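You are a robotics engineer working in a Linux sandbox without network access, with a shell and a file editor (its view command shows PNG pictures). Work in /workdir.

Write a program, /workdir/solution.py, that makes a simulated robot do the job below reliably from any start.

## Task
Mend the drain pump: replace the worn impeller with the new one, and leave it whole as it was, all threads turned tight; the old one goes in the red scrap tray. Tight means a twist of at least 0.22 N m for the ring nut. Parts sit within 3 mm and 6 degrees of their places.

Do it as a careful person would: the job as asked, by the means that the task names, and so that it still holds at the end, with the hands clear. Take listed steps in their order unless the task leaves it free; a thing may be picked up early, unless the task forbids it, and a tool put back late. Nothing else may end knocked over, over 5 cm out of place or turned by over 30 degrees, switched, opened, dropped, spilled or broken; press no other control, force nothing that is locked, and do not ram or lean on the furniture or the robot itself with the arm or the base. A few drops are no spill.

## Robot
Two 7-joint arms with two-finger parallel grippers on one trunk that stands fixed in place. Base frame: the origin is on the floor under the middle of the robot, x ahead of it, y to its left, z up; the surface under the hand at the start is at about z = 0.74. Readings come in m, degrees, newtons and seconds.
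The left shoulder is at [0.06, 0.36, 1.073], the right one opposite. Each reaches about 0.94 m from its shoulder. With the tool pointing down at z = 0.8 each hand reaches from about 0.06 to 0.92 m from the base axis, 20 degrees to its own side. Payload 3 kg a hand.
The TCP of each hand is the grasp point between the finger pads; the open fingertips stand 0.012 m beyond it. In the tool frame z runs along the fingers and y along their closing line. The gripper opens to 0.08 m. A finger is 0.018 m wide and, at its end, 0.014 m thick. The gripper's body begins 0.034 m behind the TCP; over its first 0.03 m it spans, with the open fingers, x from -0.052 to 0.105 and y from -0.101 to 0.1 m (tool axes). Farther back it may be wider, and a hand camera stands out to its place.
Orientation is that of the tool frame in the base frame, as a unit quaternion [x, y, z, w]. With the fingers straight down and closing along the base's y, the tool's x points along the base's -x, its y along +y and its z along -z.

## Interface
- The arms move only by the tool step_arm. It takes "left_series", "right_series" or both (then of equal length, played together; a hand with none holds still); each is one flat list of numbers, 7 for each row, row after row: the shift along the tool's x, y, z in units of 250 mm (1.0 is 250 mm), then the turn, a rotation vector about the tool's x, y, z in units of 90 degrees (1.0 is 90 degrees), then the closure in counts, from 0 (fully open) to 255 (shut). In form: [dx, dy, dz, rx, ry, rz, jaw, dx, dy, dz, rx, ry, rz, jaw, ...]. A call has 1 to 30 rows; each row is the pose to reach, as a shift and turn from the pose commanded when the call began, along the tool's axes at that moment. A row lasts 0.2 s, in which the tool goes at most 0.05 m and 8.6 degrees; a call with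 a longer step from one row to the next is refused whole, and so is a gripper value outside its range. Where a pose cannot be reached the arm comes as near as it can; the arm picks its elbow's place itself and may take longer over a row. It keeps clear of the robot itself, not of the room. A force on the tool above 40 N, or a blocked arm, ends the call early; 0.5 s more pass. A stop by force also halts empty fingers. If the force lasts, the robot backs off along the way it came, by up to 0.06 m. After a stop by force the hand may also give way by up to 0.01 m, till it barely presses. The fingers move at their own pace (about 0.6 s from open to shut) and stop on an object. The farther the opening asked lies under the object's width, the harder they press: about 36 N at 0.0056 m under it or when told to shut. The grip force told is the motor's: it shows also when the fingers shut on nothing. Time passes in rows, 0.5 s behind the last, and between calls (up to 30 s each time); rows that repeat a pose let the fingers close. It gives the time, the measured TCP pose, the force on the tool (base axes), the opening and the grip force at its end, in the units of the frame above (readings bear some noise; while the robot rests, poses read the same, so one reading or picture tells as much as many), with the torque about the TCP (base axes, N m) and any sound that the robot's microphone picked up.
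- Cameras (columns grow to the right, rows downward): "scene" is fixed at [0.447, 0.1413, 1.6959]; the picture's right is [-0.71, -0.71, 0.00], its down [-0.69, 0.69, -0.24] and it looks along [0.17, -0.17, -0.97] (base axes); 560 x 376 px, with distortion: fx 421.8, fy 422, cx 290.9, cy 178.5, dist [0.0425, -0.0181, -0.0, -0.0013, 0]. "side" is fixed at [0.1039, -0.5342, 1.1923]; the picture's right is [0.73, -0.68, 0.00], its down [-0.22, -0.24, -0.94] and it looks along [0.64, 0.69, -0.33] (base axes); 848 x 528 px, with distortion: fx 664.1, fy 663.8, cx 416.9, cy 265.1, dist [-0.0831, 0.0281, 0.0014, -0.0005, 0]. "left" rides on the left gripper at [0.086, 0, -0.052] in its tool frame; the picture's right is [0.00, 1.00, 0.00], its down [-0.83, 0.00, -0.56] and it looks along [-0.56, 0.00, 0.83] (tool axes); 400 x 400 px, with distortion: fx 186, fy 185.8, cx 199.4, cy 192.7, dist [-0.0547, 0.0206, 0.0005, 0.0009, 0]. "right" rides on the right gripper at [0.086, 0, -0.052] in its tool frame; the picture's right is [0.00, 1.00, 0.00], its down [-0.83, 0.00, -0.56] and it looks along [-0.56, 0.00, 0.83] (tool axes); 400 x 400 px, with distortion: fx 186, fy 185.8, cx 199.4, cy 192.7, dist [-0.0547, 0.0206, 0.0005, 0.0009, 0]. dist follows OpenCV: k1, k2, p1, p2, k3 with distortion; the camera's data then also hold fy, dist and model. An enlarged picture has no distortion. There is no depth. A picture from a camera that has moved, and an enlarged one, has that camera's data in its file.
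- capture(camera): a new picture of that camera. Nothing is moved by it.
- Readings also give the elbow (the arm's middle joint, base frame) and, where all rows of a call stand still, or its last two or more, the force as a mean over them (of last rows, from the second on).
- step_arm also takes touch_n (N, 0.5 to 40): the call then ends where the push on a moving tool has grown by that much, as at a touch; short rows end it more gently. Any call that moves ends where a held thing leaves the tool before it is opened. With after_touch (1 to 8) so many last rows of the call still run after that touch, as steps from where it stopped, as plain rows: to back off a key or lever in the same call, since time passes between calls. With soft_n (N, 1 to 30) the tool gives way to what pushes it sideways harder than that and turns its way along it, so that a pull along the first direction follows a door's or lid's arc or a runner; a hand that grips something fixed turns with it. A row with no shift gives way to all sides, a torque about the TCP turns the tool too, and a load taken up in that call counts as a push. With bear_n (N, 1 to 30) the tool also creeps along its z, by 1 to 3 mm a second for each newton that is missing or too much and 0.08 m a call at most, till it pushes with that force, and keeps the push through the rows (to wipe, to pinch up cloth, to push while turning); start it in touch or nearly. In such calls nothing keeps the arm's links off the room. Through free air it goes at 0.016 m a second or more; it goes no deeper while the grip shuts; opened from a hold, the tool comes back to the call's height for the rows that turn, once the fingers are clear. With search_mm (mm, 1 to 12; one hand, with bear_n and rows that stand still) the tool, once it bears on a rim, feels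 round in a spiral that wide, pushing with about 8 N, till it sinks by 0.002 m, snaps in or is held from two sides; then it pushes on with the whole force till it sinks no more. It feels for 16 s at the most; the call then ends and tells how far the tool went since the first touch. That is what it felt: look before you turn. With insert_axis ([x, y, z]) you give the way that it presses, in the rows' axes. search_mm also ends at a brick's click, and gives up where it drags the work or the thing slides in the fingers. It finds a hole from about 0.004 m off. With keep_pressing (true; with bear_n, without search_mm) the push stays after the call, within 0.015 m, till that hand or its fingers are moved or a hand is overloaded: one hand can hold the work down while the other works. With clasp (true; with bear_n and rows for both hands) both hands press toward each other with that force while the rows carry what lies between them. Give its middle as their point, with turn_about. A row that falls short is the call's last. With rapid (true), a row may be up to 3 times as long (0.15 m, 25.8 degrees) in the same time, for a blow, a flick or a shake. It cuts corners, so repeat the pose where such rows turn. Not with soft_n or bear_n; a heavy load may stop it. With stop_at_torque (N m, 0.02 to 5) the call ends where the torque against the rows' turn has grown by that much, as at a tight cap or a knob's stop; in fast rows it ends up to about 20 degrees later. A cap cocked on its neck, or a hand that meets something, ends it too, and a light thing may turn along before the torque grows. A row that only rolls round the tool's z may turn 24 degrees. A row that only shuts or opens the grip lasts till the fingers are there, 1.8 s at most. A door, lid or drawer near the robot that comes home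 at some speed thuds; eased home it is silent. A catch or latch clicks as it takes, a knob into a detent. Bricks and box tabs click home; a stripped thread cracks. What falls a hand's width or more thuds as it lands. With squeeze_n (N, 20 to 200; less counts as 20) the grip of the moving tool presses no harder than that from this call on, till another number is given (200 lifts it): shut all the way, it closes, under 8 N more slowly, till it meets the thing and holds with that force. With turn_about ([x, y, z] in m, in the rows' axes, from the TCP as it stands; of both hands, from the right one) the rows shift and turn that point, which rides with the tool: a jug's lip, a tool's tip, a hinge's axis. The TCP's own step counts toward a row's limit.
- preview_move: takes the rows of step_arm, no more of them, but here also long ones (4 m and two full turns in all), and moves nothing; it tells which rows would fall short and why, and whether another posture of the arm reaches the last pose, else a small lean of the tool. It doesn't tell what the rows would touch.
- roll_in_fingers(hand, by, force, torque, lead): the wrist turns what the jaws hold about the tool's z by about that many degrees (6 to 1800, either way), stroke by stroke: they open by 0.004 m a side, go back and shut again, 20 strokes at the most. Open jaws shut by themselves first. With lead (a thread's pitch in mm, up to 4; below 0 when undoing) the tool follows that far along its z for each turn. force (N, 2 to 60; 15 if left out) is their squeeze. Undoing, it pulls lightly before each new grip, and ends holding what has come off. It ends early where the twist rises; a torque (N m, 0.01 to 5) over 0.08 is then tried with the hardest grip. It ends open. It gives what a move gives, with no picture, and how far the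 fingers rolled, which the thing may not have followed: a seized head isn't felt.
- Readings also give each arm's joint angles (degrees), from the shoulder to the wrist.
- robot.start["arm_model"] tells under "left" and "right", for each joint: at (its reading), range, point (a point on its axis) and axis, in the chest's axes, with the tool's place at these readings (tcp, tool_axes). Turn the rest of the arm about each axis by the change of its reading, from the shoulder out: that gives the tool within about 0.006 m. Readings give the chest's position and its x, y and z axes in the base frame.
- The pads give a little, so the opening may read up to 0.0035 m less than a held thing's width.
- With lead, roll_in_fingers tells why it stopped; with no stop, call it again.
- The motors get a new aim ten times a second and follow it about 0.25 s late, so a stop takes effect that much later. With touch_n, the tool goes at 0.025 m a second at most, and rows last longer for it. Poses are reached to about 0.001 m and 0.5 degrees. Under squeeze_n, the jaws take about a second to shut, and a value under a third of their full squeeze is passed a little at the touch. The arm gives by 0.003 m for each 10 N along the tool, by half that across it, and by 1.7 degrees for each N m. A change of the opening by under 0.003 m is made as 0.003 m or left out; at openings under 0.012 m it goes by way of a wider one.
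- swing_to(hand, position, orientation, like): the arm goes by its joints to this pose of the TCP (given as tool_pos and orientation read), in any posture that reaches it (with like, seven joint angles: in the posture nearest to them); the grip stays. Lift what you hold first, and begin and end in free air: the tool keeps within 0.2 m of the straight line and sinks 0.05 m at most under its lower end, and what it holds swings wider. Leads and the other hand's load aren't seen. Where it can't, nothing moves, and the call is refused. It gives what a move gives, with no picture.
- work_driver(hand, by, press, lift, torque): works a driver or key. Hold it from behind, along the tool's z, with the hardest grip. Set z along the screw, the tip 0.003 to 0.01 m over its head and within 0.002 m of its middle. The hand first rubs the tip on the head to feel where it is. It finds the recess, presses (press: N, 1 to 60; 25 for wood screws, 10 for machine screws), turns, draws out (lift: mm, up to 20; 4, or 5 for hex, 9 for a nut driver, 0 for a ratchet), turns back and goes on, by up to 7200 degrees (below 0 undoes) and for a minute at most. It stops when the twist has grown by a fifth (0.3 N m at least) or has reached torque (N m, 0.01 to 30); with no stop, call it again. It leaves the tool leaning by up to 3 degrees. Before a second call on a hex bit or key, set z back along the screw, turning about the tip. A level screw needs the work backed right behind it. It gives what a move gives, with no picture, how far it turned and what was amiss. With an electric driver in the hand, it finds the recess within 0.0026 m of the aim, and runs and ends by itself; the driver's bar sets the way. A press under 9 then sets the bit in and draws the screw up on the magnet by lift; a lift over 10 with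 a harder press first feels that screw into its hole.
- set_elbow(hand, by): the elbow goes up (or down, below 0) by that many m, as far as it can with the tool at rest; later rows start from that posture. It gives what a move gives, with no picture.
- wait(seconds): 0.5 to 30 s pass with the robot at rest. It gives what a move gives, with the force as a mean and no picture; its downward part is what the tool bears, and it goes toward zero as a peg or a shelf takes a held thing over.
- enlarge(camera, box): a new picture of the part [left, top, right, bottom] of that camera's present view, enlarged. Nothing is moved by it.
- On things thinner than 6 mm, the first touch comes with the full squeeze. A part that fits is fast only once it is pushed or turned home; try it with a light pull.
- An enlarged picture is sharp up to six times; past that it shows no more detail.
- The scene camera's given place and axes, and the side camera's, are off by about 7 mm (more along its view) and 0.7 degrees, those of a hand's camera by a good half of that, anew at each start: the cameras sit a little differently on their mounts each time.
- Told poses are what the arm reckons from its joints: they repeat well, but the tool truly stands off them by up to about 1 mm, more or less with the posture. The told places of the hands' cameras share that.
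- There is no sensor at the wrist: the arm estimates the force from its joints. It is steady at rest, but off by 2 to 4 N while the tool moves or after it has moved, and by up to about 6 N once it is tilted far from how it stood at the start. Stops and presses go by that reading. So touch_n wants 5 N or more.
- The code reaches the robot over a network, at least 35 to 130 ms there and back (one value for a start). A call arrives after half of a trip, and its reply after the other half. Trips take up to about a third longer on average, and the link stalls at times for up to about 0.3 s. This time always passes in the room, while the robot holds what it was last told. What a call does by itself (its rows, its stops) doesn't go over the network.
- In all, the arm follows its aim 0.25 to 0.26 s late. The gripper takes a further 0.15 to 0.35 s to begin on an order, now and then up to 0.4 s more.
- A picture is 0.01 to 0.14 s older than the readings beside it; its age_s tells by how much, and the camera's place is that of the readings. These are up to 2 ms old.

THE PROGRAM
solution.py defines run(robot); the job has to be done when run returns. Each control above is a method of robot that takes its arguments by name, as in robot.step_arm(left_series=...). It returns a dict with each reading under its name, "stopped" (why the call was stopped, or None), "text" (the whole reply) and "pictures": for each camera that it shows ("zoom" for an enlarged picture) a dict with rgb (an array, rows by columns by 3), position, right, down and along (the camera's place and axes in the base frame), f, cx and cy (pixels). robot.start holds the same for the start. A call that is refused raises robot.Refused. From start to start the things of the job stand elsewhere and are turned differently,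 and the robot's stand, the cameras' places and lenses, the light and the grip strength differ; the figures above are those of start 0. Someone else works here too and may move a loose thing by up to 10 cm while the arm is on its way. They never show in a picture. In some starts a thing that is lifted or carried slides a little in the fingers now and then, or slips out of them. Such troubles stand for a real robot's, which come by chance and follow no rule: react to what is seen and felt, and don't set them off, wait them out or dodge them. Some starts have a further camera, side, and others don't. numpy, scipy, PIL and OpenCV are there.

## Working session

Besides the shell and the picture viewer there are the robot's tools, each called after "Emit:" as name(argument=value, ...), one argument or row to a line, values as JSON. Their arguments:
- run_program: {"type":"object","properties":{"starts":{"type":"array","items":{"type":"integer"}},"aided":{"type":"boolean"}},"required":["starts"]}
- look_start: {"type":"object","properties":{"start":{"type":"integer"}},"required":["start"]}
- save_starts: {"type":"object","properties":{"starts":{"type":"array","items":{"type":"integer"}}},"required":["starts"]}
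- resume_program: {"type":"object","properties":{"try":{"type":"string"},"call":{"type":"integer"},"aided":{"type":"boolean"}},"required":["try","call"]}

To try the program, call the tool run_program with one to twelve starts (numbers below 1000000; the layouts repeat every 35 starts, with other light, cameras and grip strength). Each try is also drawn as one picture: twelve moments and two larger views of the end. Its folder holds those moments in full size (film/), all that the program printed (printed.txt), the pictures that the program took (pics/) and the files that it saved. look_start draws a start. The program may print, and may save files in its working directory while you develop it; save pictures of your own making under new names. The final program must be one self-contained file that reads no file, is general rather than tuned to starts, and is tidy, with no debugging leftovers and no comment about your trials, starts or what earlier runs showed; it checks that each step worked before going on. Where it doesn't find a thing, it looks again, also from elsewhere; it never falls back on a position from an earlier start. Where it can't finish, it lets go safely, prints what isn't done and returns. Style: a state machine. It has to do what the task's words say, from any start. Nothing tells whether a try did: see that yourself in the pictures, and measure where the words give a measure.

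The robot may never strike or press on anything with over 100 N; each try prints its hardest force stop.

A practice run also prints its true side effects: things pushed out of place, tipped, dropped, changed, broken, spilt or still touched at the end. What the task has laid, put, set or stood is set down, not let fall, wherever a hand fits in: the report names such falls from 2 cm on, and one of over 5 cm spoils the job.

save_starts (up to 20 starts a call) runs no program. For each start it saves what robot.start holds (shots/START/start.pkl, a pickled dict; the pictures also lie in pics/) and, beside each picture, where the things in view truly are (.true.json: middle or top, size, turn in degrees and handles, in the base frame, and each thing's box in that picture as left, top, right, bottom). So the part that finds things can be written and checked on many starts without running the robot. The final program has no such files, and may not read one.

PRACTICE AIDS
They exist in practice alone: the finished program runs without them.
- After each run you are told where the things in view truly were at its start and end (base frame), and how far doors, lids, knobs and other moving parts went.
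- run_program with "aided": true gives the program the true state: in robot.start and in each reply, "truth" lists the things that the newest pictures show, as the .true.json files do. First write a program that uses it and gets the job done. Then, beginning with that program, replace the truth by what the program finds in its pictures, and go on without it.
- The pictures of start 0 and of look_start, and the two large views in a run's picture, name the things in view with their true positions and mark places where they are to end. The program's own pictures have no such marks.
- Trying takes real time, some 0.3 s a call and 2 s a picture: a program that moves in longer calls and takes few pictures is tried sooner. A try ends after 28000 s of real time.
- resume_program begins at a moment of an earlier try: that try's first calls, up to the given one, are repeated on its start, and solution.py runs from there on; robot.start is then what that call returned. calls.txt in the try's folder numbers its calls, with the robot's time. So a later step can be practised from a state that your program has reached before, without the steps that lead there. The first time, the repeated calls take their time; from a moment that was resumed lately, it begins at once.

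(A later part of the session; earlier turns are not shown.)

```bash
cd /workdir && cat src/55_bench.py src/60_eyes.py
```

```text
# ---------------------------------------------------------------- the bench, and grips that fit on it

PUMP, TRAY, BOARD = "on the pump", "in the tray", "on the board"
HOVER = 0.05   # height from which a hand looks at a part before it takes it
MARGIN = 0.006  # room that a hand needs beside things; over them a quarter of it will do
LEANS = (0, -4, 4, -8, 8, -12, 12, -15, 15, -18, 18, -22, 22, 27, 34, 42, 50)

Move = namedtuple("Move", "cost arm tool pose")


class Bench:
    """What is known of where things are."""

    def __init__(self, board, pump, tray):
        self.board, self.pump, self.tray = board, pump, tray
        self.places = {part: pump.raised(part.seat) for part in (WORN, COVER, NUT)}
        self.sites = dict.fromkeys(self.places, PUMP)
        self.blocked = []

    def shift(self, offset):
        self.board, self.pump, self.tray = (pose.shifted(offset) for pose in (self.board, self.pump, self.tray))
        self.places = {part: pose.shifted(offset) for part, pose in self.places.items()}

    def record(self, part, pose, site):
        self.places[part], self.sites[part] = pose, site

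    def forget(self, part):
        self.places.pop(part, None)
        self.sites.pop(part, None)

    def stack(self, without=None):
        """The outside of the pump as it stands."""
        return Stack([(HOUSING, 0)] + [(part.shape, self.places[part].p[2] - self.pump.p[2]) for part in (COVER, NUT)
                                       if part != without and self.sites.get(part) == PUMP])

    @staticmethod
    def beyond(points, pose, half_x, half_y, rounding=0.0):
        """Level distance of points from a rectangle with rounded corners; below 0 inside it."""
        over = np.abs(pose.to_local(points)[..., :2]) - [half_x, half_y]
        return np.linalg.norm(np.maximum(over, 0), axis=-1) + np.minimum(over.max(-1), 0) - rounding

    def level(self, point):
        """The height of the tray's floor, the board or the table under a point."""
        if self.beyond(point, self.tray, *np.divide(TRAY_SIZE, 2)) < 0:
            return self.board.p[2] + TRAY_FLOOR
        return self.board.p[2] - BOARD_THICKNESS * (self.beyond(point, self.board, *np.divide(BOARD_SIZE, 2)) > 0)

    def standing(self, points, without):
        """For all that stands on the board: the points' level distances from it, and its top."""
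        for middle, half_x, half_y, top in PUMP_BLOCKS:
            yield self.beyond(points, self.pump @ Pose((0, middle, 0)), half_x, half_y), self.pump.p[2] + top
        yield self.beyond(points, self.pump, 0, 0, HOUSING.radius), self.pump.p[2]
        yield np.abs(self.beyond(points, self.tray, *np.divide(TRAY_SIZE, 2))) - 0.003, self.board.p[2] + TRAY_RIM
        for part, pose in self.places.items():
            if part != without and (part.shape is not IMPELLER or self.sites[part] != PUMP or COVER not in self.sites):
                hull = pose.to_world(part.shape.hull)
                middle = pose.to_world(part.shape.middle)
                radius = np.linalg.norm((hull - middle)[:, :2], axis=1).max()
                yield self.beyond(points, Pose(middle), 0, 0, radius), hull[:, 2].max()

    def clearance(self, points, without=None):
        """How far the points keep from everything, and from the room behind the board."""
        height = points[:, 2] + 0.75 * MARGIN
        blocks = [*self.standing(points, without),
                  (self.beyond(points, self.board, *np.divide(BOARD_SIZE, 2)), self.board.p[2]),
                  (-1.0, self.board.p[2] - BOARD_THICKNESS)]
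        local = self.board.to_local(points)
        behind = (BOARD_SIZE[0] / 2 + 0.025 - local[:, 0]) * 0.87 + local[:, 2] * 0.5
        return min(behind.min(), *(np.maximum(beside, height - top).min() for beside, top in blocks))

    def spots(self, part, site, near, next_arm):
        """Points on which a part may be set down, each with a cost."""
        if site == TRAY:
            offsets = itertools.product((-0.018, 0, 0.018), (-0.028, 0, 0.028), [0])
            return [(20 * np.hypot(x, y), at_height(self.tray.to_world((x, y, z)), self.level(self.tray.p)))
                    for x, y, z in offsets]
        points = self.board.to_world(list(itertools.product(np.arange(-0.09, 0.06, 0.015), np.arange(-0.24, 0.25, 0.02), [0])))
        room = np.min([beside for beside, _ in self.standing(points, part)]
                      + [self.beyond(points, self.tray, *np.divide(TRAY_SIZE, 2))]
                      + [self.beyond(points, Pose(spot), 0, 0, 0.02) for spot in self.blocked], 0) - part.shape.radius
        costs = 10 * np.linalg.norm((points - near)[:, :2], axis=1) + 40 * np.maximum(0.04 - room, 0)
        costs += 60 * np.maximum(np.linalg.norm((points - next_arm.shoulder)[:, :2], axis=1) - 0.75, 0)
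        return [(costs[k], points[k]) for k in np.argsort(costs) if room[k] > 0.018][:12]


class Planner:
    """Chooses an arm, a grip and a place with which a part can be both taken and set down."""

    def __init__(self, bench, arms, main):
        self.bench, self.arms, self.main = bench, arms, main

    @staticmethod
    def effort(arm, tool):
        tilt, twist = 180 - tool.tilt, arm.twist(tool)
        return (0.08 * tilt + 0.004 * abs(twist - arm.twist(arm.pose)) + 0.002 * abs(twist)
                + 40 * max(arm.stretch(tool) - 0.7, 0))

    def cheapest(self, moves, part, margin):
        """The best of the moves that its arm reaches and in which the hand touches nothing; tight ones cost more."""
        best = None
        for move in sorted(moves, key=lambda move: move.cost):
            if best and move.cost > best.cost:
                break
            if move.arm.reaches(move.tool) and move.arm.reaches(move.tool.raised(HOVER)):
                room = self.bench.clearance(move.tool.to_world(hand_points(part.opening)), part)
                cost = move.cost + 400 * max(0.012 - room, 0)
                if room > margin and (not best or cost < best.cost):
                    best = move._replace(cost=cost)
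        return best

    def pick(self, arm, part, lean):
        """The best way for an arm to take a part across its axis with the tool leaning so far."""
        pose = self.bench.places[part]
        yaws = range(0, 360, 4) if min(pose.tilt, 180 - pose.tilt) < 4 else bearing(pose.R[:, 2]) + np.array([0, 180])
        tools = [Pose(pose.to_world(part.hold * UP), tool_axes(yaw, lean)) for yaw in yaws]
        moves = [Move(self.effort(arm, tool), arm, tool, pose) for tool in tools if arm.stretch(tool) < arm.STRETCH]
        return self.cheapest(moves, part, 0.8 * MARGIN)

    def put(self, arm, part, grasp, site, near):
        """The best way for an arm to set down a part that it holds so."""
        bench, poses = self.bench, []
        if site == PUMP:
            seat = bench.pump.raised(THREAD + part.seat if part == NUT else part.seat)
            poses = [(0, seat @ upright((0, 0, 0), yaw)) for yaw in range(0, 360, 90 if part.shape is IMPELLER else 5)]
        else:
            goal = bench.tray.p if part == WORN else bench.pump.p
            next_arm = min(self.arms, key=lambda arm: flat_distance(arm.shoulder, goal)) if part == WORN else self.main
            spots = bench.spots(part, site, near, next_arm)
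            for yaw, tilt in itertools.product(range(0, 360, 15), (0, -15, 15, -30, 30)):
                axes = turn([0, 0, yaw]) @ turn(tilt * grasp.R[1])
                rest = part.shape.resting(axes, np.zeros(3))
                poses += [(cost + 0.05 * abs(tilt), rest.shifted(spot)) for cost, spot in spots]
        moves = [(cost, pose @ grasp.inverse(), pose) for cost, pose in poses]
        moves = [Move(cost + self.effort(arm, tool), arm, tool, pose) for cost, tool, pose in moves
                 if tool.tilt > (168 if site == PUMP else 120) and arm.stretch(tool) < arm.STRETCH]
        return self.cheapest(moves, part, 0.7 * MARGIN)

    def plan(self, part, site):
        """The pick from which the part gets to the site with the least effort, or None."""
        arms = [self.main] if PUMP in (site, self.bench.sites[part]) else self.arms
        picks = [self.pick(arm, part, lean) for arm in arms for lean in LEANS]
        picks = [pick._replace(cost=pick.cost + 2 * (pick.arm is not self.main)) for pick in picks if pick]
        best, least = None, np.inf
        for pick in sorted(picks, key=lambda pick: pick.cost):
            put = pick.cost < least and self.put(pick.arm, part, pick.tool.inverse() @ pick.pose, site, pick.pose.p)
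            if put and pick.cost + put.cost < least and (site != PUMP or put.tool.tilt > 171):
                best, least = pick, pick.cost + put.cost
        return best


# ---------------------------------------------------------------- looking

SEEN = 0.38  # the least match that counts as having seen a part
ON_LEVEL = (3 * MM, 3 * MM, 0.5 * MM, 0, 0, 6)


class Eyes:
    """Takes pictures and finds things in them."""

    def __init__(self, robot):
        self.robot = robot
        self.scene_mount = None
        self.wood = np.zeros(3)

    def whole(self, arm=None):
        """The whole picture of an arm's camera, or of the overhead one."""
        camera = arm.side if arm else "scene"
        return self.view(self.robot.capture(camera=camera)["pictures"][camera], arm)

    def zoom(self, point, half, arm=None):
        """An enlarged picture of the room round a point."""
        camera = arm.side if arm else "scene"
        wide = self.view(self.robot.start["pictures"][camera], arm)
        if arm:
            wide.camera = arm.pose @ arm.camera_place @ (arm.mount or Pose((0, 0, 0)))
        size = np.array(wide.rgb.shape[1::-1])
        span = size * min(2 * half * wide.scale(point) / size[1], 1)
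        corner = np.clip(wide.project(point) - span / 2, 0, size - span)
        box = [int(value) for value in (*corner, *(corner + span))]
        return self.view(self.robot.enlarge(camera=camera, box=box)["pictures"]["zoom"], arm)

    def view(self, picture, arm):
        view = View(picture, arm.mount if arm else self.scene_mount)
        if arm:
            view.blockers = [(Fingers(arm.width), arm.pose)]
            view.blockers += [(arm.part.shape, arm.pose @ arm.grasp)] if arm.part else []
        return view

    def bench(self):
        """The board, the closed pump and the tray as the overhead camera shows them."""
        view = self.whole()
        board, share = find_rectangle(view, is_wood, BOARD_SIZE, np.array([0.65, 0, TABLE_Z + BOARD_THICKNESS]), 0.55, 0.005)
        if share < 0.25:
            raise Trouble("the board is not to be seen")
        _, tones, _ = level_map(view, board.p, 0.12, 0.005)
        self.wood = np.median(tones[is_wood(tones)], 0)
        bench = Bench(board, board.raised(PUMP_HEIGHT), self.tray(view, board.raised(TRAY_RIM).p, 0.45))
        view = self.zoom(bench.pump.p, 0.08)
        fit = best_fit(view, bench.stack(), [bench.pump], 0.05, ON_LEVEL[:2] + (0,) * 4)
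        if fit.match < 0.2:
            raise Trouble("the pump is not to be seen on the board")
        outlet, coil = (level_map(view, fit.pose.to_world((0, y, -0.02)), 0.005, MM)[1] for y in (0.042, -0.042))
        flipped = outlet[..., 1].mean() < coil[..., 1].mean()
        return Bench(board, fit.pose @ upright((0, 0, 0), 180 * flipped), bench.tray)

    @staticmethod
    def tray(view, centre, reach):
        pose, share = find_rectangle(view, is_red, TRAY_SIZE, centre - 0.005 * UP, reach, 0.003)
        if share < 0.45:
            raise Trouble("the tray is not to be seen")
        return pose.raised(0.005)

    @staticmethod
    def rests(part, point, tilts):
        """The poses in which a part may lie over a point."""
        spins = range(0, 90, 10) if part.shape is IMPELLER else [0]
        axes = [turn([0, tilt, 0]) @ turn([0, 0, spin]) for tilt in tilts if tilt in (0, 180) for spin in spins]
        axes += [turn([0, 0, yaw]) @ turn([0, tilt, 0]) @ turn([0, 0, 45])
                 for tilt in tilts if 0 < tilt < 180 for yaw in range(0, 360, 12)]
        return [part.shape.resting(each, point) for each in axes]

    def seeds(self, view, part, bench, centre, half):
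        """Points at which the view has a patch of the part's colour, the best first."""
        points, tones, seen = level_map(view, at_height(centre, bench.board.p[2] + 0.012), half, 0.002)
        known = np.min([beside for beside, _ in bench.standing(points, part)], 0) < 0.002
        like = part.looks(*np.moveaxis(tones - self.wood, -1, 0)) & seen & ~known
        inner, outer = (ndimage.gaussian_filter(like.astype(np.float32), k * part.shape.radius / 0.002) for k in (0.6, 1.5))
        blob = inner - outer
        peaks = (blob == ndimage.maximum_filter(blob, 15)) & (blob > 0.1)
        peaks &= bench.beyond(points, bench.board, *np.divide(BOARD_SIZE, 2)) < 0.15
        return sorted(zip(blob[peaks], points[peaks]), key=lambda seed: -seed[0])

    def find(self, part, bench, arm=None):
        """Look over the board for a loose part, from overhead or with a hand camera; its pose, or None."""
        centres = [bench.board.to_world((0, y, 0)) for y in (-0.17, 0.17)]
        views = [self.whole(arm)] if arm else [self.zoom(centre, 0.24) for centre in centres]
        seeds = [seed for view, centre in zip(itertools.cycle(views), centres)
                 for seed in self.seeds(view, part, bench, centre, 0.28)]
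        tried, fits = [], []
        for _, point in sorted(seeds, key=lambda seed: -seed[0]):
            if len(tried) < 6 and all(flat_distance(point, other) > 0.02 for other in tried):
                tried.append(point)
                guesses = self.rests(part, at_height(point, bench.level(point)), (0, *part.lying))
                fits.append(best_fit(self.zoom(point, 0.06, arm), part.shape, guesses, 0.02, ON_LEVEL))
                if fits[-1].match > 0.45:
                    break
        best = max(fits, key=lambda fit: fit.match, default=None)
        return best.pose if best and best.match > 0.36 else None

    def loose(self, arm, part, bench):
        """A loose part's pose by the hand camera, near where it is thought to be; or None."""
        pose = bench.places[part]
        middle = pose.to_world(part.shape.middle)
        view = self.zoom(middle, part.shape.size + 0.02, arm)
        guesses = self.rests(part, at_height(middle, bench.level(middle)), (0, *part.lying))
        fit = best_fit(view, part.shape, guesses, 0.02, ON_LEVEL)
        return fit.pose if fit.match > SEEN else None

    def held(self, arm):
        """The held part's pose in the tool's axes, wherever it has slid."""
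        shape, guess = arm.part.shape, arm.pose @ arm.grasp
        view = self.zoom(guess.to_world(shape.middle), shape.size + 0.012, arm)
        view.blockers = view.blockers[:1]
        freedom = (2 * MM, 0.5 * MM, 2 * MM, 1, 3, 5)
        fit = refine([view], shape, guess, (0.5 * MM, 0.5 * MM, 0.3 * MM, 1, 0.25, 5), arm.pose)
        slid = [guess.turned(pitch * arm.pose.R[:, 1], arm.pose.p).shifted(slide * arm.pose.R[:, 2])
                for pitch in range(-24, 25, 6) for slide in np.arange(-0.003, 0.013, 0.003)]
        other = best_fit(view, shape, slid, 0.006, freedom, arm.pose.R)
        fit = other if other.match > fit.match + 0.05 else fit
        if fit.match < 0.2:
            raise Trouble(f"the {arm.part.name} is not to be made out in the fingers")
        return arm.pose.inverse() @ fit.pose

    def pump(self, arm, bench, part=None):
        """Update the pump's place from the hand camera; with a part, give that part's fit on the pump."""
        view = self.zoom(bench.pump.to_world(Stack.middle), Stack.size + 0.006, arm)
        stack, blockers = bench.stack(without=part), view.blockers
        view.blockers = blockers + ([(part.shape, bench.places[part])] if part else [])
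        fit = refine([view], stack, bench.pump, (1.5 * MM, 1.5 * MM, 0, 0, 0, 0))
        if fit.match < 0.25:
            raise Trouble("the pump is not where it was")
        bench.pump = fit.pose
        if not part:
            return None
        view.blockers = blockers + [(stack, bench.pump)]
        guesses = [Pose(bench.pump.raised(part.seat + rise).p, bench.places[part].R) for rise in np.arange(0, 0.015, 0.002)]
        freedom = (0.15 * MM, 0.15 * MM, 2 * MM, 0.7, 0.7, 4)
        fits = [refine([view], part.shape, guess, freedom, start=1 * MM) for guess in guesses]
        return max(fits, key=lambda fit: fit.match)
```

```bash
cd /workdir && cat src/70_job.py dev/wrap.py
```

```text
# ---------------------------------------------------------------- the job

TIGHT = 0.3         # N m felt on the ring nut that count as tight, well over the 0.22 asked
NUT_SQUEEZE = 30    # N; the pads then slip on the nut before its thread can come to harm
TRIES = 5
# Round the pump, for the right hand: the hand's twist, its lean, and its height over the pump's rim.
CALIBRATION_VIEWS = ((-80, 0, 0.07), (0, -20, 0.07), (0, 0, 0.11), (90, 0, 0.07), (180, 25, 0.07))


class Job:
    """The state machine: each state is a method that does one step, checks it and names the next."""

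    STEPS = {"survey": "find the pump, the tray and the new impeller",
             "undo_nut": "take off the ring nut",
             "lift_cover": "take off the cover",
             "scrap_worn": "put the worn impeller in the tray",
             "fit_new": "fit the new impeller",
             "fit_cover": "put the cover back",
             "fit_nut": "put the ring nut back",
             "tighten": "turn the ring nut tight",
             "inspect": "check the finished work"}

    def __init__(self, robot):
        self.robot, self.eyes = robot, Eyes(robot)
        self.arms = [Arm(robot, "right"), Arm(robot, "left")]
        self.arm = self.main = self.arms[0]
        self.bench = self.planner = self.in_work = None

    def run(self):
        state, failures = "survey", Counter()
        while state != "done" and failures[state] < TRIES:
            try:
                state = getattr(self, state)()
            except (Trouble, self.robot.Refused) as trouble:
                print(f"Trying to {self.STEPS[state]}: {trouble}.")
                failures[state] += 1
                self.recover()
        if state == "done":
            print("The pump has its new impeller and is closed tight; the worn one is in the tray.")
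        else:
            names = list(self.STEPS)
            print("Not done:", "; ".join(self.STEPS[name] for name in names[names.index(state):]) + ".")

    # States

    def survey(self):
        self.park()
        self.eyes.scene_mount = None
        self.bench = self.eyes.bench()
        self.main = min(self.arms, key=lambda arm: round(flat_distance(arm.shoulder, self.bench.pump.p) / 0.04))
        self.planner = Planner(self.bench, self.arms, self.main)
        seen = self.bench.pump.p
        self.use(self.main)
        self.bench.shift(self.calibrate(self.main).p - seen)
        self.eyes.scene_mount = Pose(View(self.robot.start["pictures"]["scene"]).told.R.T @ (self.bench.pump.p - seen))
        self.find(NEW)
        return "undo_nut"

    def undo_nut(self):
        if self.bench.sites.get(NUT) == PUMP:
            self.unscrew()
            self.lift()
            self.put(BOARD)
        elif NUT not in self.bench.sites:
            self.clear_away(NUT)
        return "lift_cover"

    def lift_cover(self):
        self.clear_away(COVER)
        return "scrap_worn"

    def scrap_worn(self):
        self.carry(WORN, TRAY)
        return "fit_new"

    def fit_new(self):
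        self.carry(NEW, PUMP)
        return "fit_cover"

    def fit_cover(self):
        self.carry(COVER, PUMP)
        return "fit_nut"

    def fit_nut(self):
        self.carry(NUT, PUMP)
        return "tighten"

    def tighten(self):
        for _ in range(6):
            rise = self.nut_rise()
            if self.screw(-min(360 * rise / PITCH + 200, 680)) and self.nut_rise() < 1.2 * MM:
                return "inspect"
        raise Trouble("the ring nut does not come tight")

    def inspect(self):
        self.park()
        return "done"

    def recover(self):
        """Get the hands free and clear, and distrust the place of the part in work."""
        arm = self.arm
        try:
            if arm.part and arm.width > 0.6 * arm.part.width:
                self.set_aside()
        except (Trouble, self.robot.Refused) as trouble:
            print(f"Setting the part aside: {trouble}.")
        try:
            arm.open(max(arm.opening, self.in_work.opening) if self.in_work else FULL_OPENING)
            arm.rise(HOVER)
            self.park()
        except (Trouble, self.robot.Refused) as trouble:
            print(f"Clearing the hands: {trouble}.")
        if self.in_work:
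            self.bench.forget(self.in_work)

    # Moving about

    def park(self):
        for arm in self.arms:
            if arm.pose.gap(arm.home)[0] > 0.02:
                arm.move(Pose(at_height(arm.pose.p, max(arm.pose.p[2], 0.96)), arm.pose.R), arm.home)

    def use(self, arm):
        if arm is not self.arm:
            self.park()
            self.arm = arm

    def travel(self, goal):
        """Go up, across and down to a pose, no higher than it takes to pass over everything."""
        arm, outline = self.arm, self.arm.outline()
        for level in np.arange(min(arm.pose.p[2], goal.p[2]), 1.05, 0.008):
            start, end = (pose.raised(max(level - pose.p[2], 0)) for pose in (arm.pose, goal))
            if all(self.bench.clearance(pose.to_world(outline), arm.part) > 0.016 for pose in arm.path(start, end, 0.015)):
                break
        arm.move(*[pose for pose in (start, end) if min(pose.gap(arm.pose)[0], pose.gap(goal)[0]) > MM], goal)

    def calibrate(self, arm):
        """Look at the pump from all round, to learn where the hand camera truly sits; gives the pump's pose."""
        pump, views = self.bench.pump, []
        arm.mount = None
        for twist, lean, height in CALIBRATION_VIEWS:
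            self.travel(self.viewpoint(pump.raised(height).p, twist * np.sign(arm.mid_twist), lean))
            views.append(self.eyes.zoom(pump.to_world(Stack.middle), Stack.size + 0.02, arm))
        fit = calibrate(views, self.bench.stack(), pump)
        if fit.match < 0.4:
            raise Trouble(f"the {arm.side} hand's views of the pump do not agree")
        arm.mount = fit.mount
        return fit.pose

    # Finding, taking and setting down

    def find(self, part):
        """Look for a part from overhead, and failing that from above each end of the board."""
        bench = self.bench
        self.park()
        bench.tray = self.eyes.tray(self.eyes.whole(), bench.board.raised(TRAY_RIM).p, 0.45)
        pose = self.eyes.find(part, bench)
        for arm, side in zip(self.arms, (-1, 1)):
            if pose is None:
                self.use(arm)
                self.travel(Pose(bench.board.to_world((-0.06, 0.12 * side, 0.25)), tool_axes(0, 15)))
                pose = self.eyes.find(part, bench, arm)
        if pose is None:
            raise Trouble(f"the {part.name} is not to be found")
        bench.record(part, pose, TRAY if bench.level(pose.p) > bench.board.p[2] else BOARD)

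    def clear_away(self, part):
        if part not in self.bench.sites:
            self.find(part)
        if self.bench.sites[part] == PUMP:
            self.carry(part, BOARD)

    def carry(self, part, site):
        """Bring a part to a site, by way of the board where one grip cannot do it."""
        for _ in range(4):
            target = self.take(part, site)
            self.lift()
            self.put(target)
            if target == site:
                return
        raise Trouble(f"no grip brings the {part.name} there")

    def take(self, part, site):
        """Grip a part as it is seen from just above it; gives the site that this grip is good for."""
        bench = self.bench
        self.in_work, looked = part, False
        for _ in range(8):
            if part not in bench.places:
                self.find(part)
            target = site
            pick = self.planner.plan(part, site)
            if not pick:
                target, pick = BOARD, self.planner.plan(part, BOARD)
            if not pick:
                raise Trouble(f"no hand can take the {part.name} where it lies")
            hover = pick.tool.raised(HOVER)
            if looked and pick.arm is self.arm and flat_distance(self.arm.pose.p, hover.p) < 0.006:
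                break
            self.use(pick.arm)
            if not self.arm.mount:
                self.calibrate(self.arm)
            self.arm.open(part.opening)
            self.travel(hover)
            looked = self.look_at(part)
        else:
            raise Trouble(f"the {part.name} is not where it was just seen")
        self.arm.move(hover)
        if self.arm.feel_to(pick.tool, 10, 0.005) > 3 * MM:
            raise Trouble(f"the hand met something on its way to the {part.name}")
        self.arm.move(pick.tool)
        self.arm.grip(part, pick.pose)
        return target

    def look_at(self, part):
        """Update a part's place from the hand camera; forget it if it is not there."""
        bench = self.bench
        if bench.sites[part] == PUMP:
            fit = self.eyes.pump(self.arm, bench, part)
            bench.places[part] = fit.pose if fit.match > SEEN else Pose(bench.pump.raised(part.seat).p, fit.pose.R)
            return True
        pose = self.eyes.loose(self.arm, part, bench)
        if pose:
            bench.places[part] = pose
        else:
            bench.forget(part)
        return pose is not None

    def viewpoint(self, point, twist, lean):
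        """A pose of the hand at a point, or as much short of it as the arm needs."""
        azimuth = self.arm.azimuth(point)
        tool = Pose(point, tool_axes(azimuth + twist, lean))
        while self.arm.stretch(tool) > 0.7:
            tool = tool.shifted(-0.005 * heading(azimuth))
        return tool

    def look_at_tray(self):
        self.travel(self.viewpoint(self.bench.tray.raised(0.1).p, 0, -18))
        self.bench.tray = self.eyes.tray(self.eyes.whole(self.arm), self.bench.tray.p, 0.18)

    def lift(self):
        arm = self.arm
        self.bench.forget(arm.part)
        foot = (arm.pose @ arm.grasp).to_world(arm.part.shape.hull)
        over_pump = flat_distance(foot.mean(0), self.bench.pump.p) < 0.03
        top = self.bench.pump.p[2] + (COVER.seat + COVER.shape.top if arm.part == NUT else 0.012 * (arm.part == COVER))
        arm.rise(top + 0.01 - foot[:, 2].min() if over_pump else 0.02)

    def put(self, site):
        """Bring the held part over its site, look at both, set it down and check how it sits."""
        arm, bench, part = self.arm, self.bench, self.arm.part
        near = (arm.pose @ arm.grasp).p
        height = {BOARD: 0.025, TRAY: 0.045, PUMP: 0.055}[site]
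        if site == TRAY:
            self.look_at_tray()
        for look in range(4):
            move = self.planner.put(arm, part, arm.grasp, site, near)
            if not move:
                raise Trouble(f"as it is held, the {part.name} cannot be set {site}")
            hover = move.tool.raised(height)
            if look and flat_distance(arm.pose.p, hover.p) < 0.004 and arm.pose.gap(hover)[1] < 5:
                break
            self.travel(hover)
            near = move.pose.p
            arm.grasp = self.eyes.held(arm)
            if site == PUMP:
                self.eyes.pump(arm, bench)
        arm.move(move.tool.raised(min(height, 0.045)))
        if site == PUMP:
            self.press_home(move.tool)
        elif arm.feel_to(move.tool.raised(-1.5 * MM), 6, 2 * MM) > 6 * MM:
            bench.blocked.append(move.pose.p)
            raise Trouble(f"the {part.name} met something on its way down")
        pose = arm.pose @ arm.grasp
        arm.open(part.opening)
        arm.move(arm.pose.raised(HOVER))
        bench.record(part, pose if site == PUMP else upright(at_height(pose.p, bench.level(pose.p)), pose.yaw), site)
        if site == PUMP:
            self.check_seat(part)
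        elif not self.look_at(part):
            raise Trouble(f"the {part.name} is not where it was set down")
        self.in_work = None

    def set_aside(self):
        self.lift()
        self.put(BOARD)

    def press_home(self, tool):
        """Lower the held part into its seat; where it catches, feel round for the way in."""
        arm = self.arm
        down = [float(value) for value in -tool.R[2]]
        if arm.feel_to(tool.raised(-1 * MM), 6, 1.5 * MM) > 3.5 * MM:
            arm.play([arm.pose] * 3, may_stop=True, bear_n=10, search_mm=3, insert_axis=down)
        if arm.pose.p[2] - tool.p[2] > 2.5 * MM and arm.part.shape is IMPELLER:
            rocking = [arm.pose.turned([0, 0, 12 * np.sin(phase)], arm.pose.p) for phase in np.linspace(0, 2 * np.pi, 25)]
            arm.play(rocking, may_stop=True, bear_n=8)
        if arm.pose.p[2] - tool.p[2] > 2.5 * MM:
            raise Trouble(f"the {arm.part.name} stops {(arm.pose.p[2] - tool.p[2]) / MM:.0f} mm over its seat")
        arm.play([arm.pose] * 5, may_stop=True, bear_n=8)

    def check_seat(self, part):
        fit = self.eyes.pump(self.arm, self.bench, part)
        rise = fit.pose.p[2] - self.bench.pump.p[2] - part.seat - THREAD * (part == NUT)
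        if fit.match < 0.25 or rise > 1.8 * MM or fit.pose.tilt > 3:
            raise Trouble(f"the {part.name} is not seen to sit in its place")
        self.bench.places[part] = fit.pose

    # The ring nut's thread

    def stroke_plan(self):
        """The least lean, and with it the longest stroke, with which the hand reaches round the nut."""
        arm, point = self.main, self.bench.pump.raised(NUT.seat + NUT.hold).p
        for lean, span in ((0, 170), (-2, 90), (-3, 90), (-4, 90), (-6, 90)):
            if arm.reaches(Pose(point, tool_axes(arm.azimuth(point) + span / 2, lean))):
                return lean, span
        raise Trouble("the ring nut is out of reach")

    def nut_grip(self, twist):
        point = self.bench.pump.raised(self.bench.places[NUT].p[2] - self.bench.pump.p[2] + NUT.hold).p
        return Pose(point, tool_axes(self.main.azimuth(point) + twist, self.stroke_plan()[0]))

    def nut_rise(self):
        """How far the ring nut is seen to stand over its tight place."""
        self.use(self.main)
        self.arm.open()
        self.travel(self.nut_grip(0).raised(HOVER))
        fit = self.eyes.pump(self.arm, self.bench, NUT)
        if fit.match < SEEN:
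            raise Trouble("the ring nut is not seen on the pump")
        self.bench.places[NUT] = fit.pose
        return fit.pose.p[2] - self.bench.pump.p[2] - NUT.seat

    def turn_nut(self, degrees, step=8.0, **options):
        """Turn the gripped nut about its axis, following its thread; tells whether the twist stopped that."""
        arm, bench = self.arm, self.bench
        start = arm.pose
        angles = np.linspace(0, degrees, int(abs(degrees) / step) + 2)[1:]
        poses = [start.turned([0, 0, angle], start.p).raised(PITCH * angle / 360) for angle in angles]
        stopped = arm.play(poses, may_stop=bool(options), **options)
        turned = arm.twist(arm.pose) - arm.twist(start)
        rise = np.clip(bench.places[NUT].p[2] - bench.pump.p[2] - NUT.seat + PITCH * turned / 360, 0, THREAD)
        bench.places[NUT] = bench.pump.raised(NUT.seat + rise)
        return stopped

    def screw(self, degrees):
        """Turn the nut by about so much, stroke by stroke; above 0 undoes and ends gripping.  True once it is tight."""
        arm, span = self.arm, self.stroke_plan()[1] * np.sign(degrees)
        for _ in range(int(np.ceil(degrees / span))):
            arm.open()
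            tool = self.nut_grip(-span / 2)
            if arm.pose.p[2] > tool.p[2] + 0.01:
                arm.move(tool.raised(HOVER))
                if arm.feel_to(tool, 10, 0.005) > 3 * MM:
                    raise Trouble("the hand met something on its way to the ring nut")
            arm.move(tool)
            arm.grip(NUT, self.bench.places[NUT], 200 if degrees > 0 else NUT_SQUEEZE)
            if degrees > 0:
                self.turn_nut(span)
            elif self.turn_nut(span, stop_at_torque=TIGHT) and self.twist_felt() > TIGHT:
                return True
        return False

    def twist_felt(self):
        """Turn the gripped nut a little tighter, let go, and give the twist that it took."""
        arm, torques = self.arm, []
        for _ in range(4):
            self.turn_nut(-4, step=1.5)
            torques.append(arm.torque[2])
        arm.open()
        return np.median(torques[1:]) - arm.torque[2]

    def unscrew(self):
        """Undo the ring nut until it is off its thread, and end holding it."""
        for _ in range(6):
            left = 360 * (THREAD - self.nut_rise()) / PITCH
            self.screw(min(left + 160, 680))
            if left < 400:
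                self.in_work = NUT
                return
        raise Trouble("the ring nut does not come undone")


def run(robot):
    Job(robot).run()


# ======== dev hooks
import pickle, time, traceback
np.set_printoptions(precision=1, suppress=True, linewidth=200)
DEV = dict(n=0, T={}, t=0.0, last=None, calls=0)
class Spy:
    def __init__(s, robot): s._r = robot; s.start = robot.start; s.Refused = robot.Refused; s.up(robot.start)
    def up(s, r):
        for t in r.get('truth') or []: DEV['T'][t['name']] = t
        if 't' in r: DEV['t'] = r['t']
        return r
    def __getattr__(s, name):
        def call(**k):
            DEV['calls'] += 1
            r = s.up(getattr(s._r, name)(**k))
            if name == 'step_arm':
                DEV['last'] = r
                extra = [l for l in r['text'].split('chest axes')[1].split('\n')[1:] if l and 'allow' not in l and 'stopped in' not in l and 'stops so far' not in l]
                if r['stopped'] or extra: log('   stop', {a: b for a, b in k.items() if 'series' not in a and a != 'insert_axis'}, (r['stopped'] or '')[:110], [e[:160] for e in extra])
            return r
        return call
def log(*a): print('%3d %5.1f' % (DEV['calls'], DEV['t']), *a)
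TN = {'cover': 'pump cover'}
def err(part, pose):
    t = DEV['T'].get(TN.get(part.name, part.name))
    if not t: return ''
    return 'err %s yaw %.0f/%.0f tilt %.1f/%s' % ((pose.to_world(part.shape.middle) - t['centre']) * 1e3, pose.yaw, t['yaw'], pose.tilt, t['tilt'])
def hook(cls, name, after):
    f = getattr(cls, name)
    def g(*a, **k):
        r = f(*a, **k); after(r, *a, **k); return r
    setattr(cls, name, g)
def keep(view, tag, extra=None):
    DEV['n'] += 1
    pickle.dump(dict(pic=view.pic, cam=(view.camera.p, view.camera.R), arm=view.arm, T=dict(DEV['T']), extra=extra), open('z%03d_%s.pkl' % (DEV['n'], tag), 'wb'))
_view = Eyes.view
def view_(self, picture, arm):
    v = _view(self, picture, arm); v.pic = picture; DEV['view'] = v
    v.arm = arm and dict(p=arm.pose.p, R=arm.pose.R, width=arm.width, part=arm.part and arm.part.name, grasp=arm.grasp and (arm.grasp.p, arm.grasp.R))
    return v
Eyes.view = view_
_refine = refine
def refine(*a, **k):
    f = _refine(*a, **k); DEV.setdefault('m', []).append(f.match); return f
def ms(): m = DEV.pop('m', []); return 'm ' + ' '.join('%.2f' % x for x in m[-9:])
def bs(b): return dict(pump=(b.pump.p, b.pump.R), board=(b.board.p, b.board.R), tray=(b.tray.p, b.tray.R), places={p.name: (q.p, q.R) for p, q in b.places.items()}, sites={p.name: q for p, q in b.sites.items()})
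hook(Eyes, 'loose', lambda r, s, arm, part, b: (keep(DEV['view'], 'loose_' + part.name[:3], bs(b)), log('loose', DEV['n'], part.name, r and err(part, r), ms())))
hook(Eyes, 'find', lambda r, s, part, b, arm=None: (keep(DEV['view'], 'find_' + part.name[:3], bs(b)), log('find', DEV['n'], part.name, r and err(part, r), ms())))
hook(Eyes, 'held', lambda r, s, arm: (keep(DEV['view'], 'held_' + arm.part.name[:3]), log('held', DEV['n'], arm.part.name, 'change', (r.p - arm.grasp.p) * 1e3, turn_vector(r.R @ arm.grasp.R.T), err(arm.part, arm.pose @ r), ms())))
hook(Eyes, 'pump', lambda r, s, arm, b, part=None: (keep(DEV['view'], 'pump_' + (part.name[:3] if part else ''), bs(b)), log('pump', DEV['n'], b.pump.p * 1e3, part and (part.name + ' rise %.1f ' % ((r.pose.p[2] - b.pump.p[2] - part.seat) * 1e3) + err(part, r.pose)) or '', ms())))
hook(Job, 'calibrate', lambda r, s, arm: log('calib', arm.side, r.p * 1e3, arm.mount.p * 1e3, turn_vector(arm.mount.R), ms()[-4:]))
hook(Job, 'twist_felt', lambda r, s: log('twist felt %.2f' % r))
hook(Arm, 'grip', lambda r, s, part, *a: log('grip', s.side, part.name, 'w %.1f F %.0f' % (s.width * 1e3, DEV['last'][s.side + '_finger_force']), s.pose.p * 1e3, 'twist %.0f tilt %.0f' % (s.twist(s.pose), 180 - s.pose.tilt)) if part != NUT or not DEV.get('g') else None)
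hook(Arm, 'grip', lambda r, s, part, *a: DEV.__setitem__('g', part == NUT))
hook(Arm, 'feel_to', lambda r, s, *a: log('feel left %.1f' % (r * 1e3), 'F', DEV['last'][s.side + '_wrist_force']))
for _s in Job.STEPS: hook(Job, _s, lambda r, s, _s=_s: log('==', _s, '->', r))
hook(Eyes, 'tray', lambda r, *a: log('tray', (r.p - DEV['T'].get('red scrap tray', {'centre': r.p})['centre'])[:2] * 1e3, '%.0f' % r.yaw)); Eyes.tray = staticmethod(Eyes.tray)
hook(Eyes, 'bench', lambda r, s: log('bench', r.board.p * 1e3, r.board.yaw, r.pump.yaw))
_print = print
LOG = open('log.txt', 'w', buffering=1)
def print(*a):
    _print(*a, file=LOG); DEV['line'] = ' '.join(map(str, a)); DEV['trouble'] = DEV.get('trouble', 0) + DEV['line'].startswith('Trying')
def run(robot):
    try:
        Job(Spy(robot)).run()
    except Exception:
        print(traceback.format_exc()[-900:])
    _print(DEV['trouble'], 'troubles;', DEV['line'][:60] if 'Error' not in DEV['line'] else DEV['line'][-400:])
```

```bash
cd /workdir && cut -c1-200 runs/014_start27/log.txt | head -50; ls runs/014_start27 runs/014_start27/film; echo; cut -c1-200 runs/014_start1/log.txt | tail -40
```

```text
  5   6.2 tray [-4. -4.] 0
  6   6.2 bench [700.  45. 754.] 0.0 0.0
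 20  24.1 calib left [705.2  48.6 820.7] [-0.6 -1.5 -2. ] [ 0.2  0.1 -0.3] 0.60
 23  34.0 tray [-0.  -0.8] 0
 26  34.0 find 1 new impeller err [ 0.9 -2.1  0.7] yaw 68/158 tilt 0.0/0 m 0.53 0.53 0.53
 26  34.0 == survey -> undo_nut
 29  41.6 pump 2 [704.6  48.9 820.7] ring nut rise -0.3 err [-0.4 -1.2  1. ] yaw 0/-90 tilt 0.5/0 m 0.74 0.66 0.66 0.66 0.65 0.52 0.18 0.18 0.18
 32  48.4 feel left 1.0 F [-0.2, -1.4, 0.5]
 35  51.9 grip left ring nut w 58.0 F 38 [704.8  49.  828.4] twist -85 tilt 0
 55 103.9 pump 3 [704.8  48.8 820.7] ring nut rise 4.2 err [-0.2 -1.4  0.5] yaw -0/-130 tilt 0.4/0 m 0.70 0.66 0.66 0.66 0.66 0.66 0.66 0.31 0.16
 58 110.9 feel left 0.3 F [1.0, -1.3, -0.1]
 80 165.9 pump 4 [704.5  48.5 820.7] ring nut rise 7.0 err [-0.5 -0.8  0.3] yaw 0/-170 tilt 0.6/0 m 0.71 0.28 0.64 0.63 0.63 0.63 0.63 0.63 0.59
 83 172.9 feel left 0.6 F [-0.8, -2.6, -0.7]
 96 200.3 held 5 ring nut change [ 1.1 -0.3  0.5] [-0.  -0.1  0.5] err [-0.5 -0.8 -0.2] yaw 150/151 tilt 0.5/0 m 0.57 0.59 0.59 0.59
 98 206.0    stop {'touch_n': 6} stopped in row 14 (left hand): the force on the tool changed by as much as was asked; the commanded pose now l []
 98 206.0 feel left 1.1 F [-2.6, -1.0, -1.5]
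102 209.0 loose 6 ring nut err [-0.9 -0.6 -0.1] yaw 0/151 tilt 0.0/0 m 0.62 0.45 0.20
102 209.0 == undo_nut -> lift_cover
106 215.5 pump 7 [704.3  48.  820.7] cover rise -0.8 err [ 0.2 -0.8 -0.1] yaw 0/-90 tilt 0.5/0 m 0.62 0.71 0.71 0.71 0.24 0.17 0.15 0.14 0.13
109 222.0 feel left 0.1 F [0.7, 0.7, 1.1]
111 224.2 grip left cover w 27.3 F 38 [704.2  48.3 842.1] twist 78 tilt 0
115 228.7 held 8 cover change [-0.5  0.2 -0.2] [-0.1 -0.2 -0.3] err [-0.2 -0.6  0.3] yaw -44/-135 tilt 0.2/0 m 0.50 0.51 0.52 0.50
118 235.1    stop {'touch_n': 6} stopped in row 14 (left hand): the force on the tool changed by as much as was asked; the commanded pose now l []
118 235.1 feel left 1.3 F [-2.8, -0.9, -0.6]
122 238.1 loose 9 cover err [ 0.2 -0.7  0. ] yaw 0/-135 tilt 0.0/0 m 0.54 0.21 0.26
122 238.1 == lift_cover -> scrap_worn
126 243.9 pump 10 [704.1  48.8 820.7] worn impeller rise 0.8 err [-1.  -1.2  1.4] yaw 0/-90 tilt 0.3/0 m 0.61 0.48 0.48 0.35 0.35 0.33 0.33 0.32 0.31
129 250.6 feel left 0.5 F [-1.5, -0.7, -2.3]
132 253.6 grip left worn impeller w 12.8 F 38 [704.   48.8 835.1] twist 26 tilt 0
136 257.6 tray [ 3.  -0.8] 0
139 259.9 held 11 worn impeller change [-0.1 -0.2  0.2] [ 0.2 -0.1 -0.6] err [-0.7 -0.9  1.3] yaw -14/-105 tilt 0.5/0 m 0.61 0.57 0.61 0.62
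142 268.3    stop {'touch_n': 6} stopped in row 24 (left hand): the force on the tool changed by as much as was asked; the commanded pose now l []
142 268.3 feel left 2.2 F [-0.7, -1.0, 0.8]
145 270.6 loose 12 worn impeller err [ 0.6 -1.2  0.5] yaw 75/-106 tilt 0.0/0 m 0.64 0.65 0.65
145 270.6 == scrap_worn -> fit_new
148 275.8 loose 13 new impeller err [-0.4 -0.8  0.6] yaw 68/158 tilt 0.0/0 m 0.61 0.61 0.61
151 281.7 feel left 1.0 F [-0.3, -0.7, -1.3]
154 284.7 grip left new impeller w 12.8 F 38 [770.9 -21.  788.8] twist 20 tilt 4
158 288.5 held 14 new impeller change [-0.4 -0.3  0.1] [ 0.2 -0.1  0.4] err [ 0.1 -0.9  0.9] yaw 90/-180 tilt 0.1/0 m 0.61 0.64 0.62 0.63
159 288.5 pump 15 [704.4  48.4 820.7]  m 0.62
163 298.7 feel left 0.7 F [-1.6, -1.4, -0.7]
168 303.7 pump 16 [704.4  48.3 820.7] new impeller rise 0.6 err [-0.7 -0.9  1.2] yaw 90/-180 tilt 0.5/0 m 0.62 0.47 0.48 0.47 0.31 0.29 0.29 0.29 0.27
168 303.7 == fit_new -> fit_cover
172 308.4 loose 17 cover err [ 0.4 -0.4 -0.2] yaw 0/-135 tilt 0.0/0 m 0.50 0.23 0.20
175 313.9 feel left 0.9 F [0.0, -0.5, 0.3]
178 317.0 grip left cover w 27.3 F 38 [617.1 148.8 782.1] twist 33 tilt 0
182 321.2 held 18 cover change [ 0. -0. -0.] [ 0.  -0.2  0.5] err [ 0.5 -1.1 -0.1] yaw -5/-140 tilt 0.3/0 m 0.51 0.52 0.52 0.50
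183 321.2 pump 19 [704.2  48.5 820.7]  m 0.58
187 331.4    stop {'touch_n': 6} stopped in row 1 (left hand): the force on the tool changed by as much as was asked; the commanded pose now li []
187 331.4 feel left 0.3 F [0.3, -1.6, 0.3]
runs/014_start27:
calls.txt
film
film.png
log.txt
pics
printed.txt
solution.py
z001_find_new.pkl
z002_pump_rin.pkl
z003_pump_rin.pkl
z004_pump_rin.pkl
z005_held_rin.pkl
z006_loose_rin.pkl
z007_pump_cov.pkl
z008_held_cov.pkl
z009_loose_cov.pkl
z010_pump_wor.pkl
z011_held_wor.pkl
z012_loose_wor.pkl
z013_loose_new.pkl
z014_held_new.pkl
z015_pump_.pkl
z016_pump_new.pkl
z017_loose_cov.pkl
z018_held_cov.pkl
z019_pump_.pkl
z020_pump_cov.pkl
z021_loose_rin.pkl
z022_held_rin.pkl
z023_pump_.pkl
z024_pump_rin.pkl
z025_pump_rin.pkl
z026_pump_rin.pkl
z027_pump_rin.pkl
z028_pump_rin.pkl
z029_pump_rin.pkl
z030_pump_rin.pkl

runs/014_start27/film:
00_0s.png
01_17s.png
02_40s.png
03_77s.png
04_107s.png
05_139s.png
06_174s.png
07_224s.png
08_282s.png
09_394s.png
10_487s.png
11_584s.png

122 236.4 held 8 cover change [-0.2 -0.5 -0.2] [ 0.2 -0.1  0.1] err [-0.1 -0.4 -0.7] yaw -15/-105 tilt 0.1/0 m 0.54 0.55 0.56 0.54
125 242.2 feel left 1.9 F [1.0, -1.0, 3.9]
129 245.1 loose 9 cover err [-0.1 -0.1 -0.5] yaw 0/-105 tilt 0.0/0 m 0.57 0.27 0.24
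129 245.1 == lift_cover -> scrap_worn
133 251.6 pump 10 [755.7  -0.7 819.3] worn impeller rise 0.6 err [ 0.7 -0.8 -0.1] yaw -0/-90 tilt 0.1/0 m 0.55 0.52 0.51 0.51 0.33 0.25 0.27 0.27 0.28
136 258.4 feel left 0.3 F [0.6, -1.2, 1.0]
139 261.6 grip right worn impeller w 12.5 F 42 [755.6  -1.5 834.4] twist 88 tilt 12
143 266.6 tray [ 2.2 -0.7] 6
Trying to put the worn impeller in the tray: as it is held, the worn impeller cannot be set in the tray.
147 271.0 held 11 worn impeller change [-1.1 -1.  -0.3] [ 0.4 -0.1  0.6] err [ 1.4  0.5 -0.4] yaw -75/-166 tilt 15.0/15 m 0.50 0.51 0.51 0.46
150 277.3 feel left 1.6 F [0.4, -1.1, 4.2]
154 280.3 loose 12 worn impeller err [ 0.5 -0.5 -0.7] yaw 16/-165 tilt 0.0/0 m 0.57 0.57 0.57
173 310.7 calib left [755.7  -0.1 820.8] [0.1 2.2 3.2] [ 0.4  0.3 -0. ] 0.54
177 319.7 loose 13 worn impeller err [ 0.7 -1.1 -0.6] yaw 15/-165 tilt 0.0/0 m 0.61 0.61 0.61
180 326.0 feel left 1.5 F [-0.6, 0.8, 0.7]
183 329.0 grip left worn impeller w 12.5 F 42 [666.5 164.1 787.5] twist -14 tilt 0
187 332.5 tray [ 2.2 -0.7] 0
190 334.9 held 14 worn impeller change [-0.2 -0.5 -0.1] [ 0.  -0.  -0.1] err [ 1.4 -0.5 -0.7] yaw 30/-150 tilt 0.4/0 m 0.58 0.58 0.57 0.58
193 343.1 feel left 2.0 F [-1.1, 0.2, 3.2]
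197 346.1 loose 15 worn impeller err [ 1.4 -0.6 -0.6] yaw 30/-150 tilt 0.0/0 m 0.57 0.58 0.57
197 346.1 == scrap_worn -> fit_new
200 354.0 loose 16 new impeller err [-0.4 -0.1 -0.7] yaw 9/9 tilt 0.0/0 m 0.55 0.55 0.55
Trying to fit the new impeller: no hand can take the new impeller where it lies.
204 364.3 tray [-0.5 -4. ] 0
209 364.3 find 17 new impeller err [ 0.6 -0.3 -0.7] yaw 10/9 tilt 0.0/0 m 0.16 0.11 0.12 0.24 0.25 0.19 0.60 0.60 0.60
212 376.7 loose 18 new impeller err [-0.5  0.1 -0.7] yaw 9/9 tilt 0.0/0 m 0.57 0.57 0.56
Trying to fit the new impeller: no hand can take the new impeller where it lies.
216 387.0 tray [-0.5 -4. ] 0
221 387.0 find 19 new impeller err [ 0.6 -0.3 -0.7] yaw 10/9 tilt 0.0/0 m 0.16 0.15 0.12 0.25 0.28 0.19 0.60 0.60 0.60
224 397.6 loose 20 new impeller err [-0.2  0.3 -0.7] yaw 9/9 tilt 0.0/0 m 0.57 0.57 0.57
Trying to fit the new impeller: no hand can take the new impeller where it lies.
228 407.8 tray [-0.5 -4. ] 0
233 407.8 find 21 new impeller err [ 0.7 -0.3 -0.7] yaw 10/9 tilt 0.0/0 m 0.16 0.14 0.12 0.24 0.25 0.25 0.60 0.60 0.60
236 418.7 loose 22 new impeller err [-0.5  0.2 -0.7] yaw 99/9 tilt 0.0/0 m 0.57 0.57 0.58
Trying to fit the new impeller: no hand can take the new impeller where it lies.
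240 428.8 tray [-0.5 -4. ] 0
245 428.8 find 23 new impeller err [ 0.6 -0.3 -0.7] yaw 10/9 tilt 0.0/0 m 0.16 0.11 0.12 0.25 0.27 0.18 0.60 0.60 0.60
248 440.9 loose 24 new impeller err [-0.4  0.4 -0.7] yaw 9/9 tilt 0.0/0 m 0.57 0.57 0.57
Trying to fit the new impeller: no hand can take the new impeller where it lies.
Not done: fit the new impeller; put the cover back; put the ring nut back; turn the ring nut tight; check the finished work.
```

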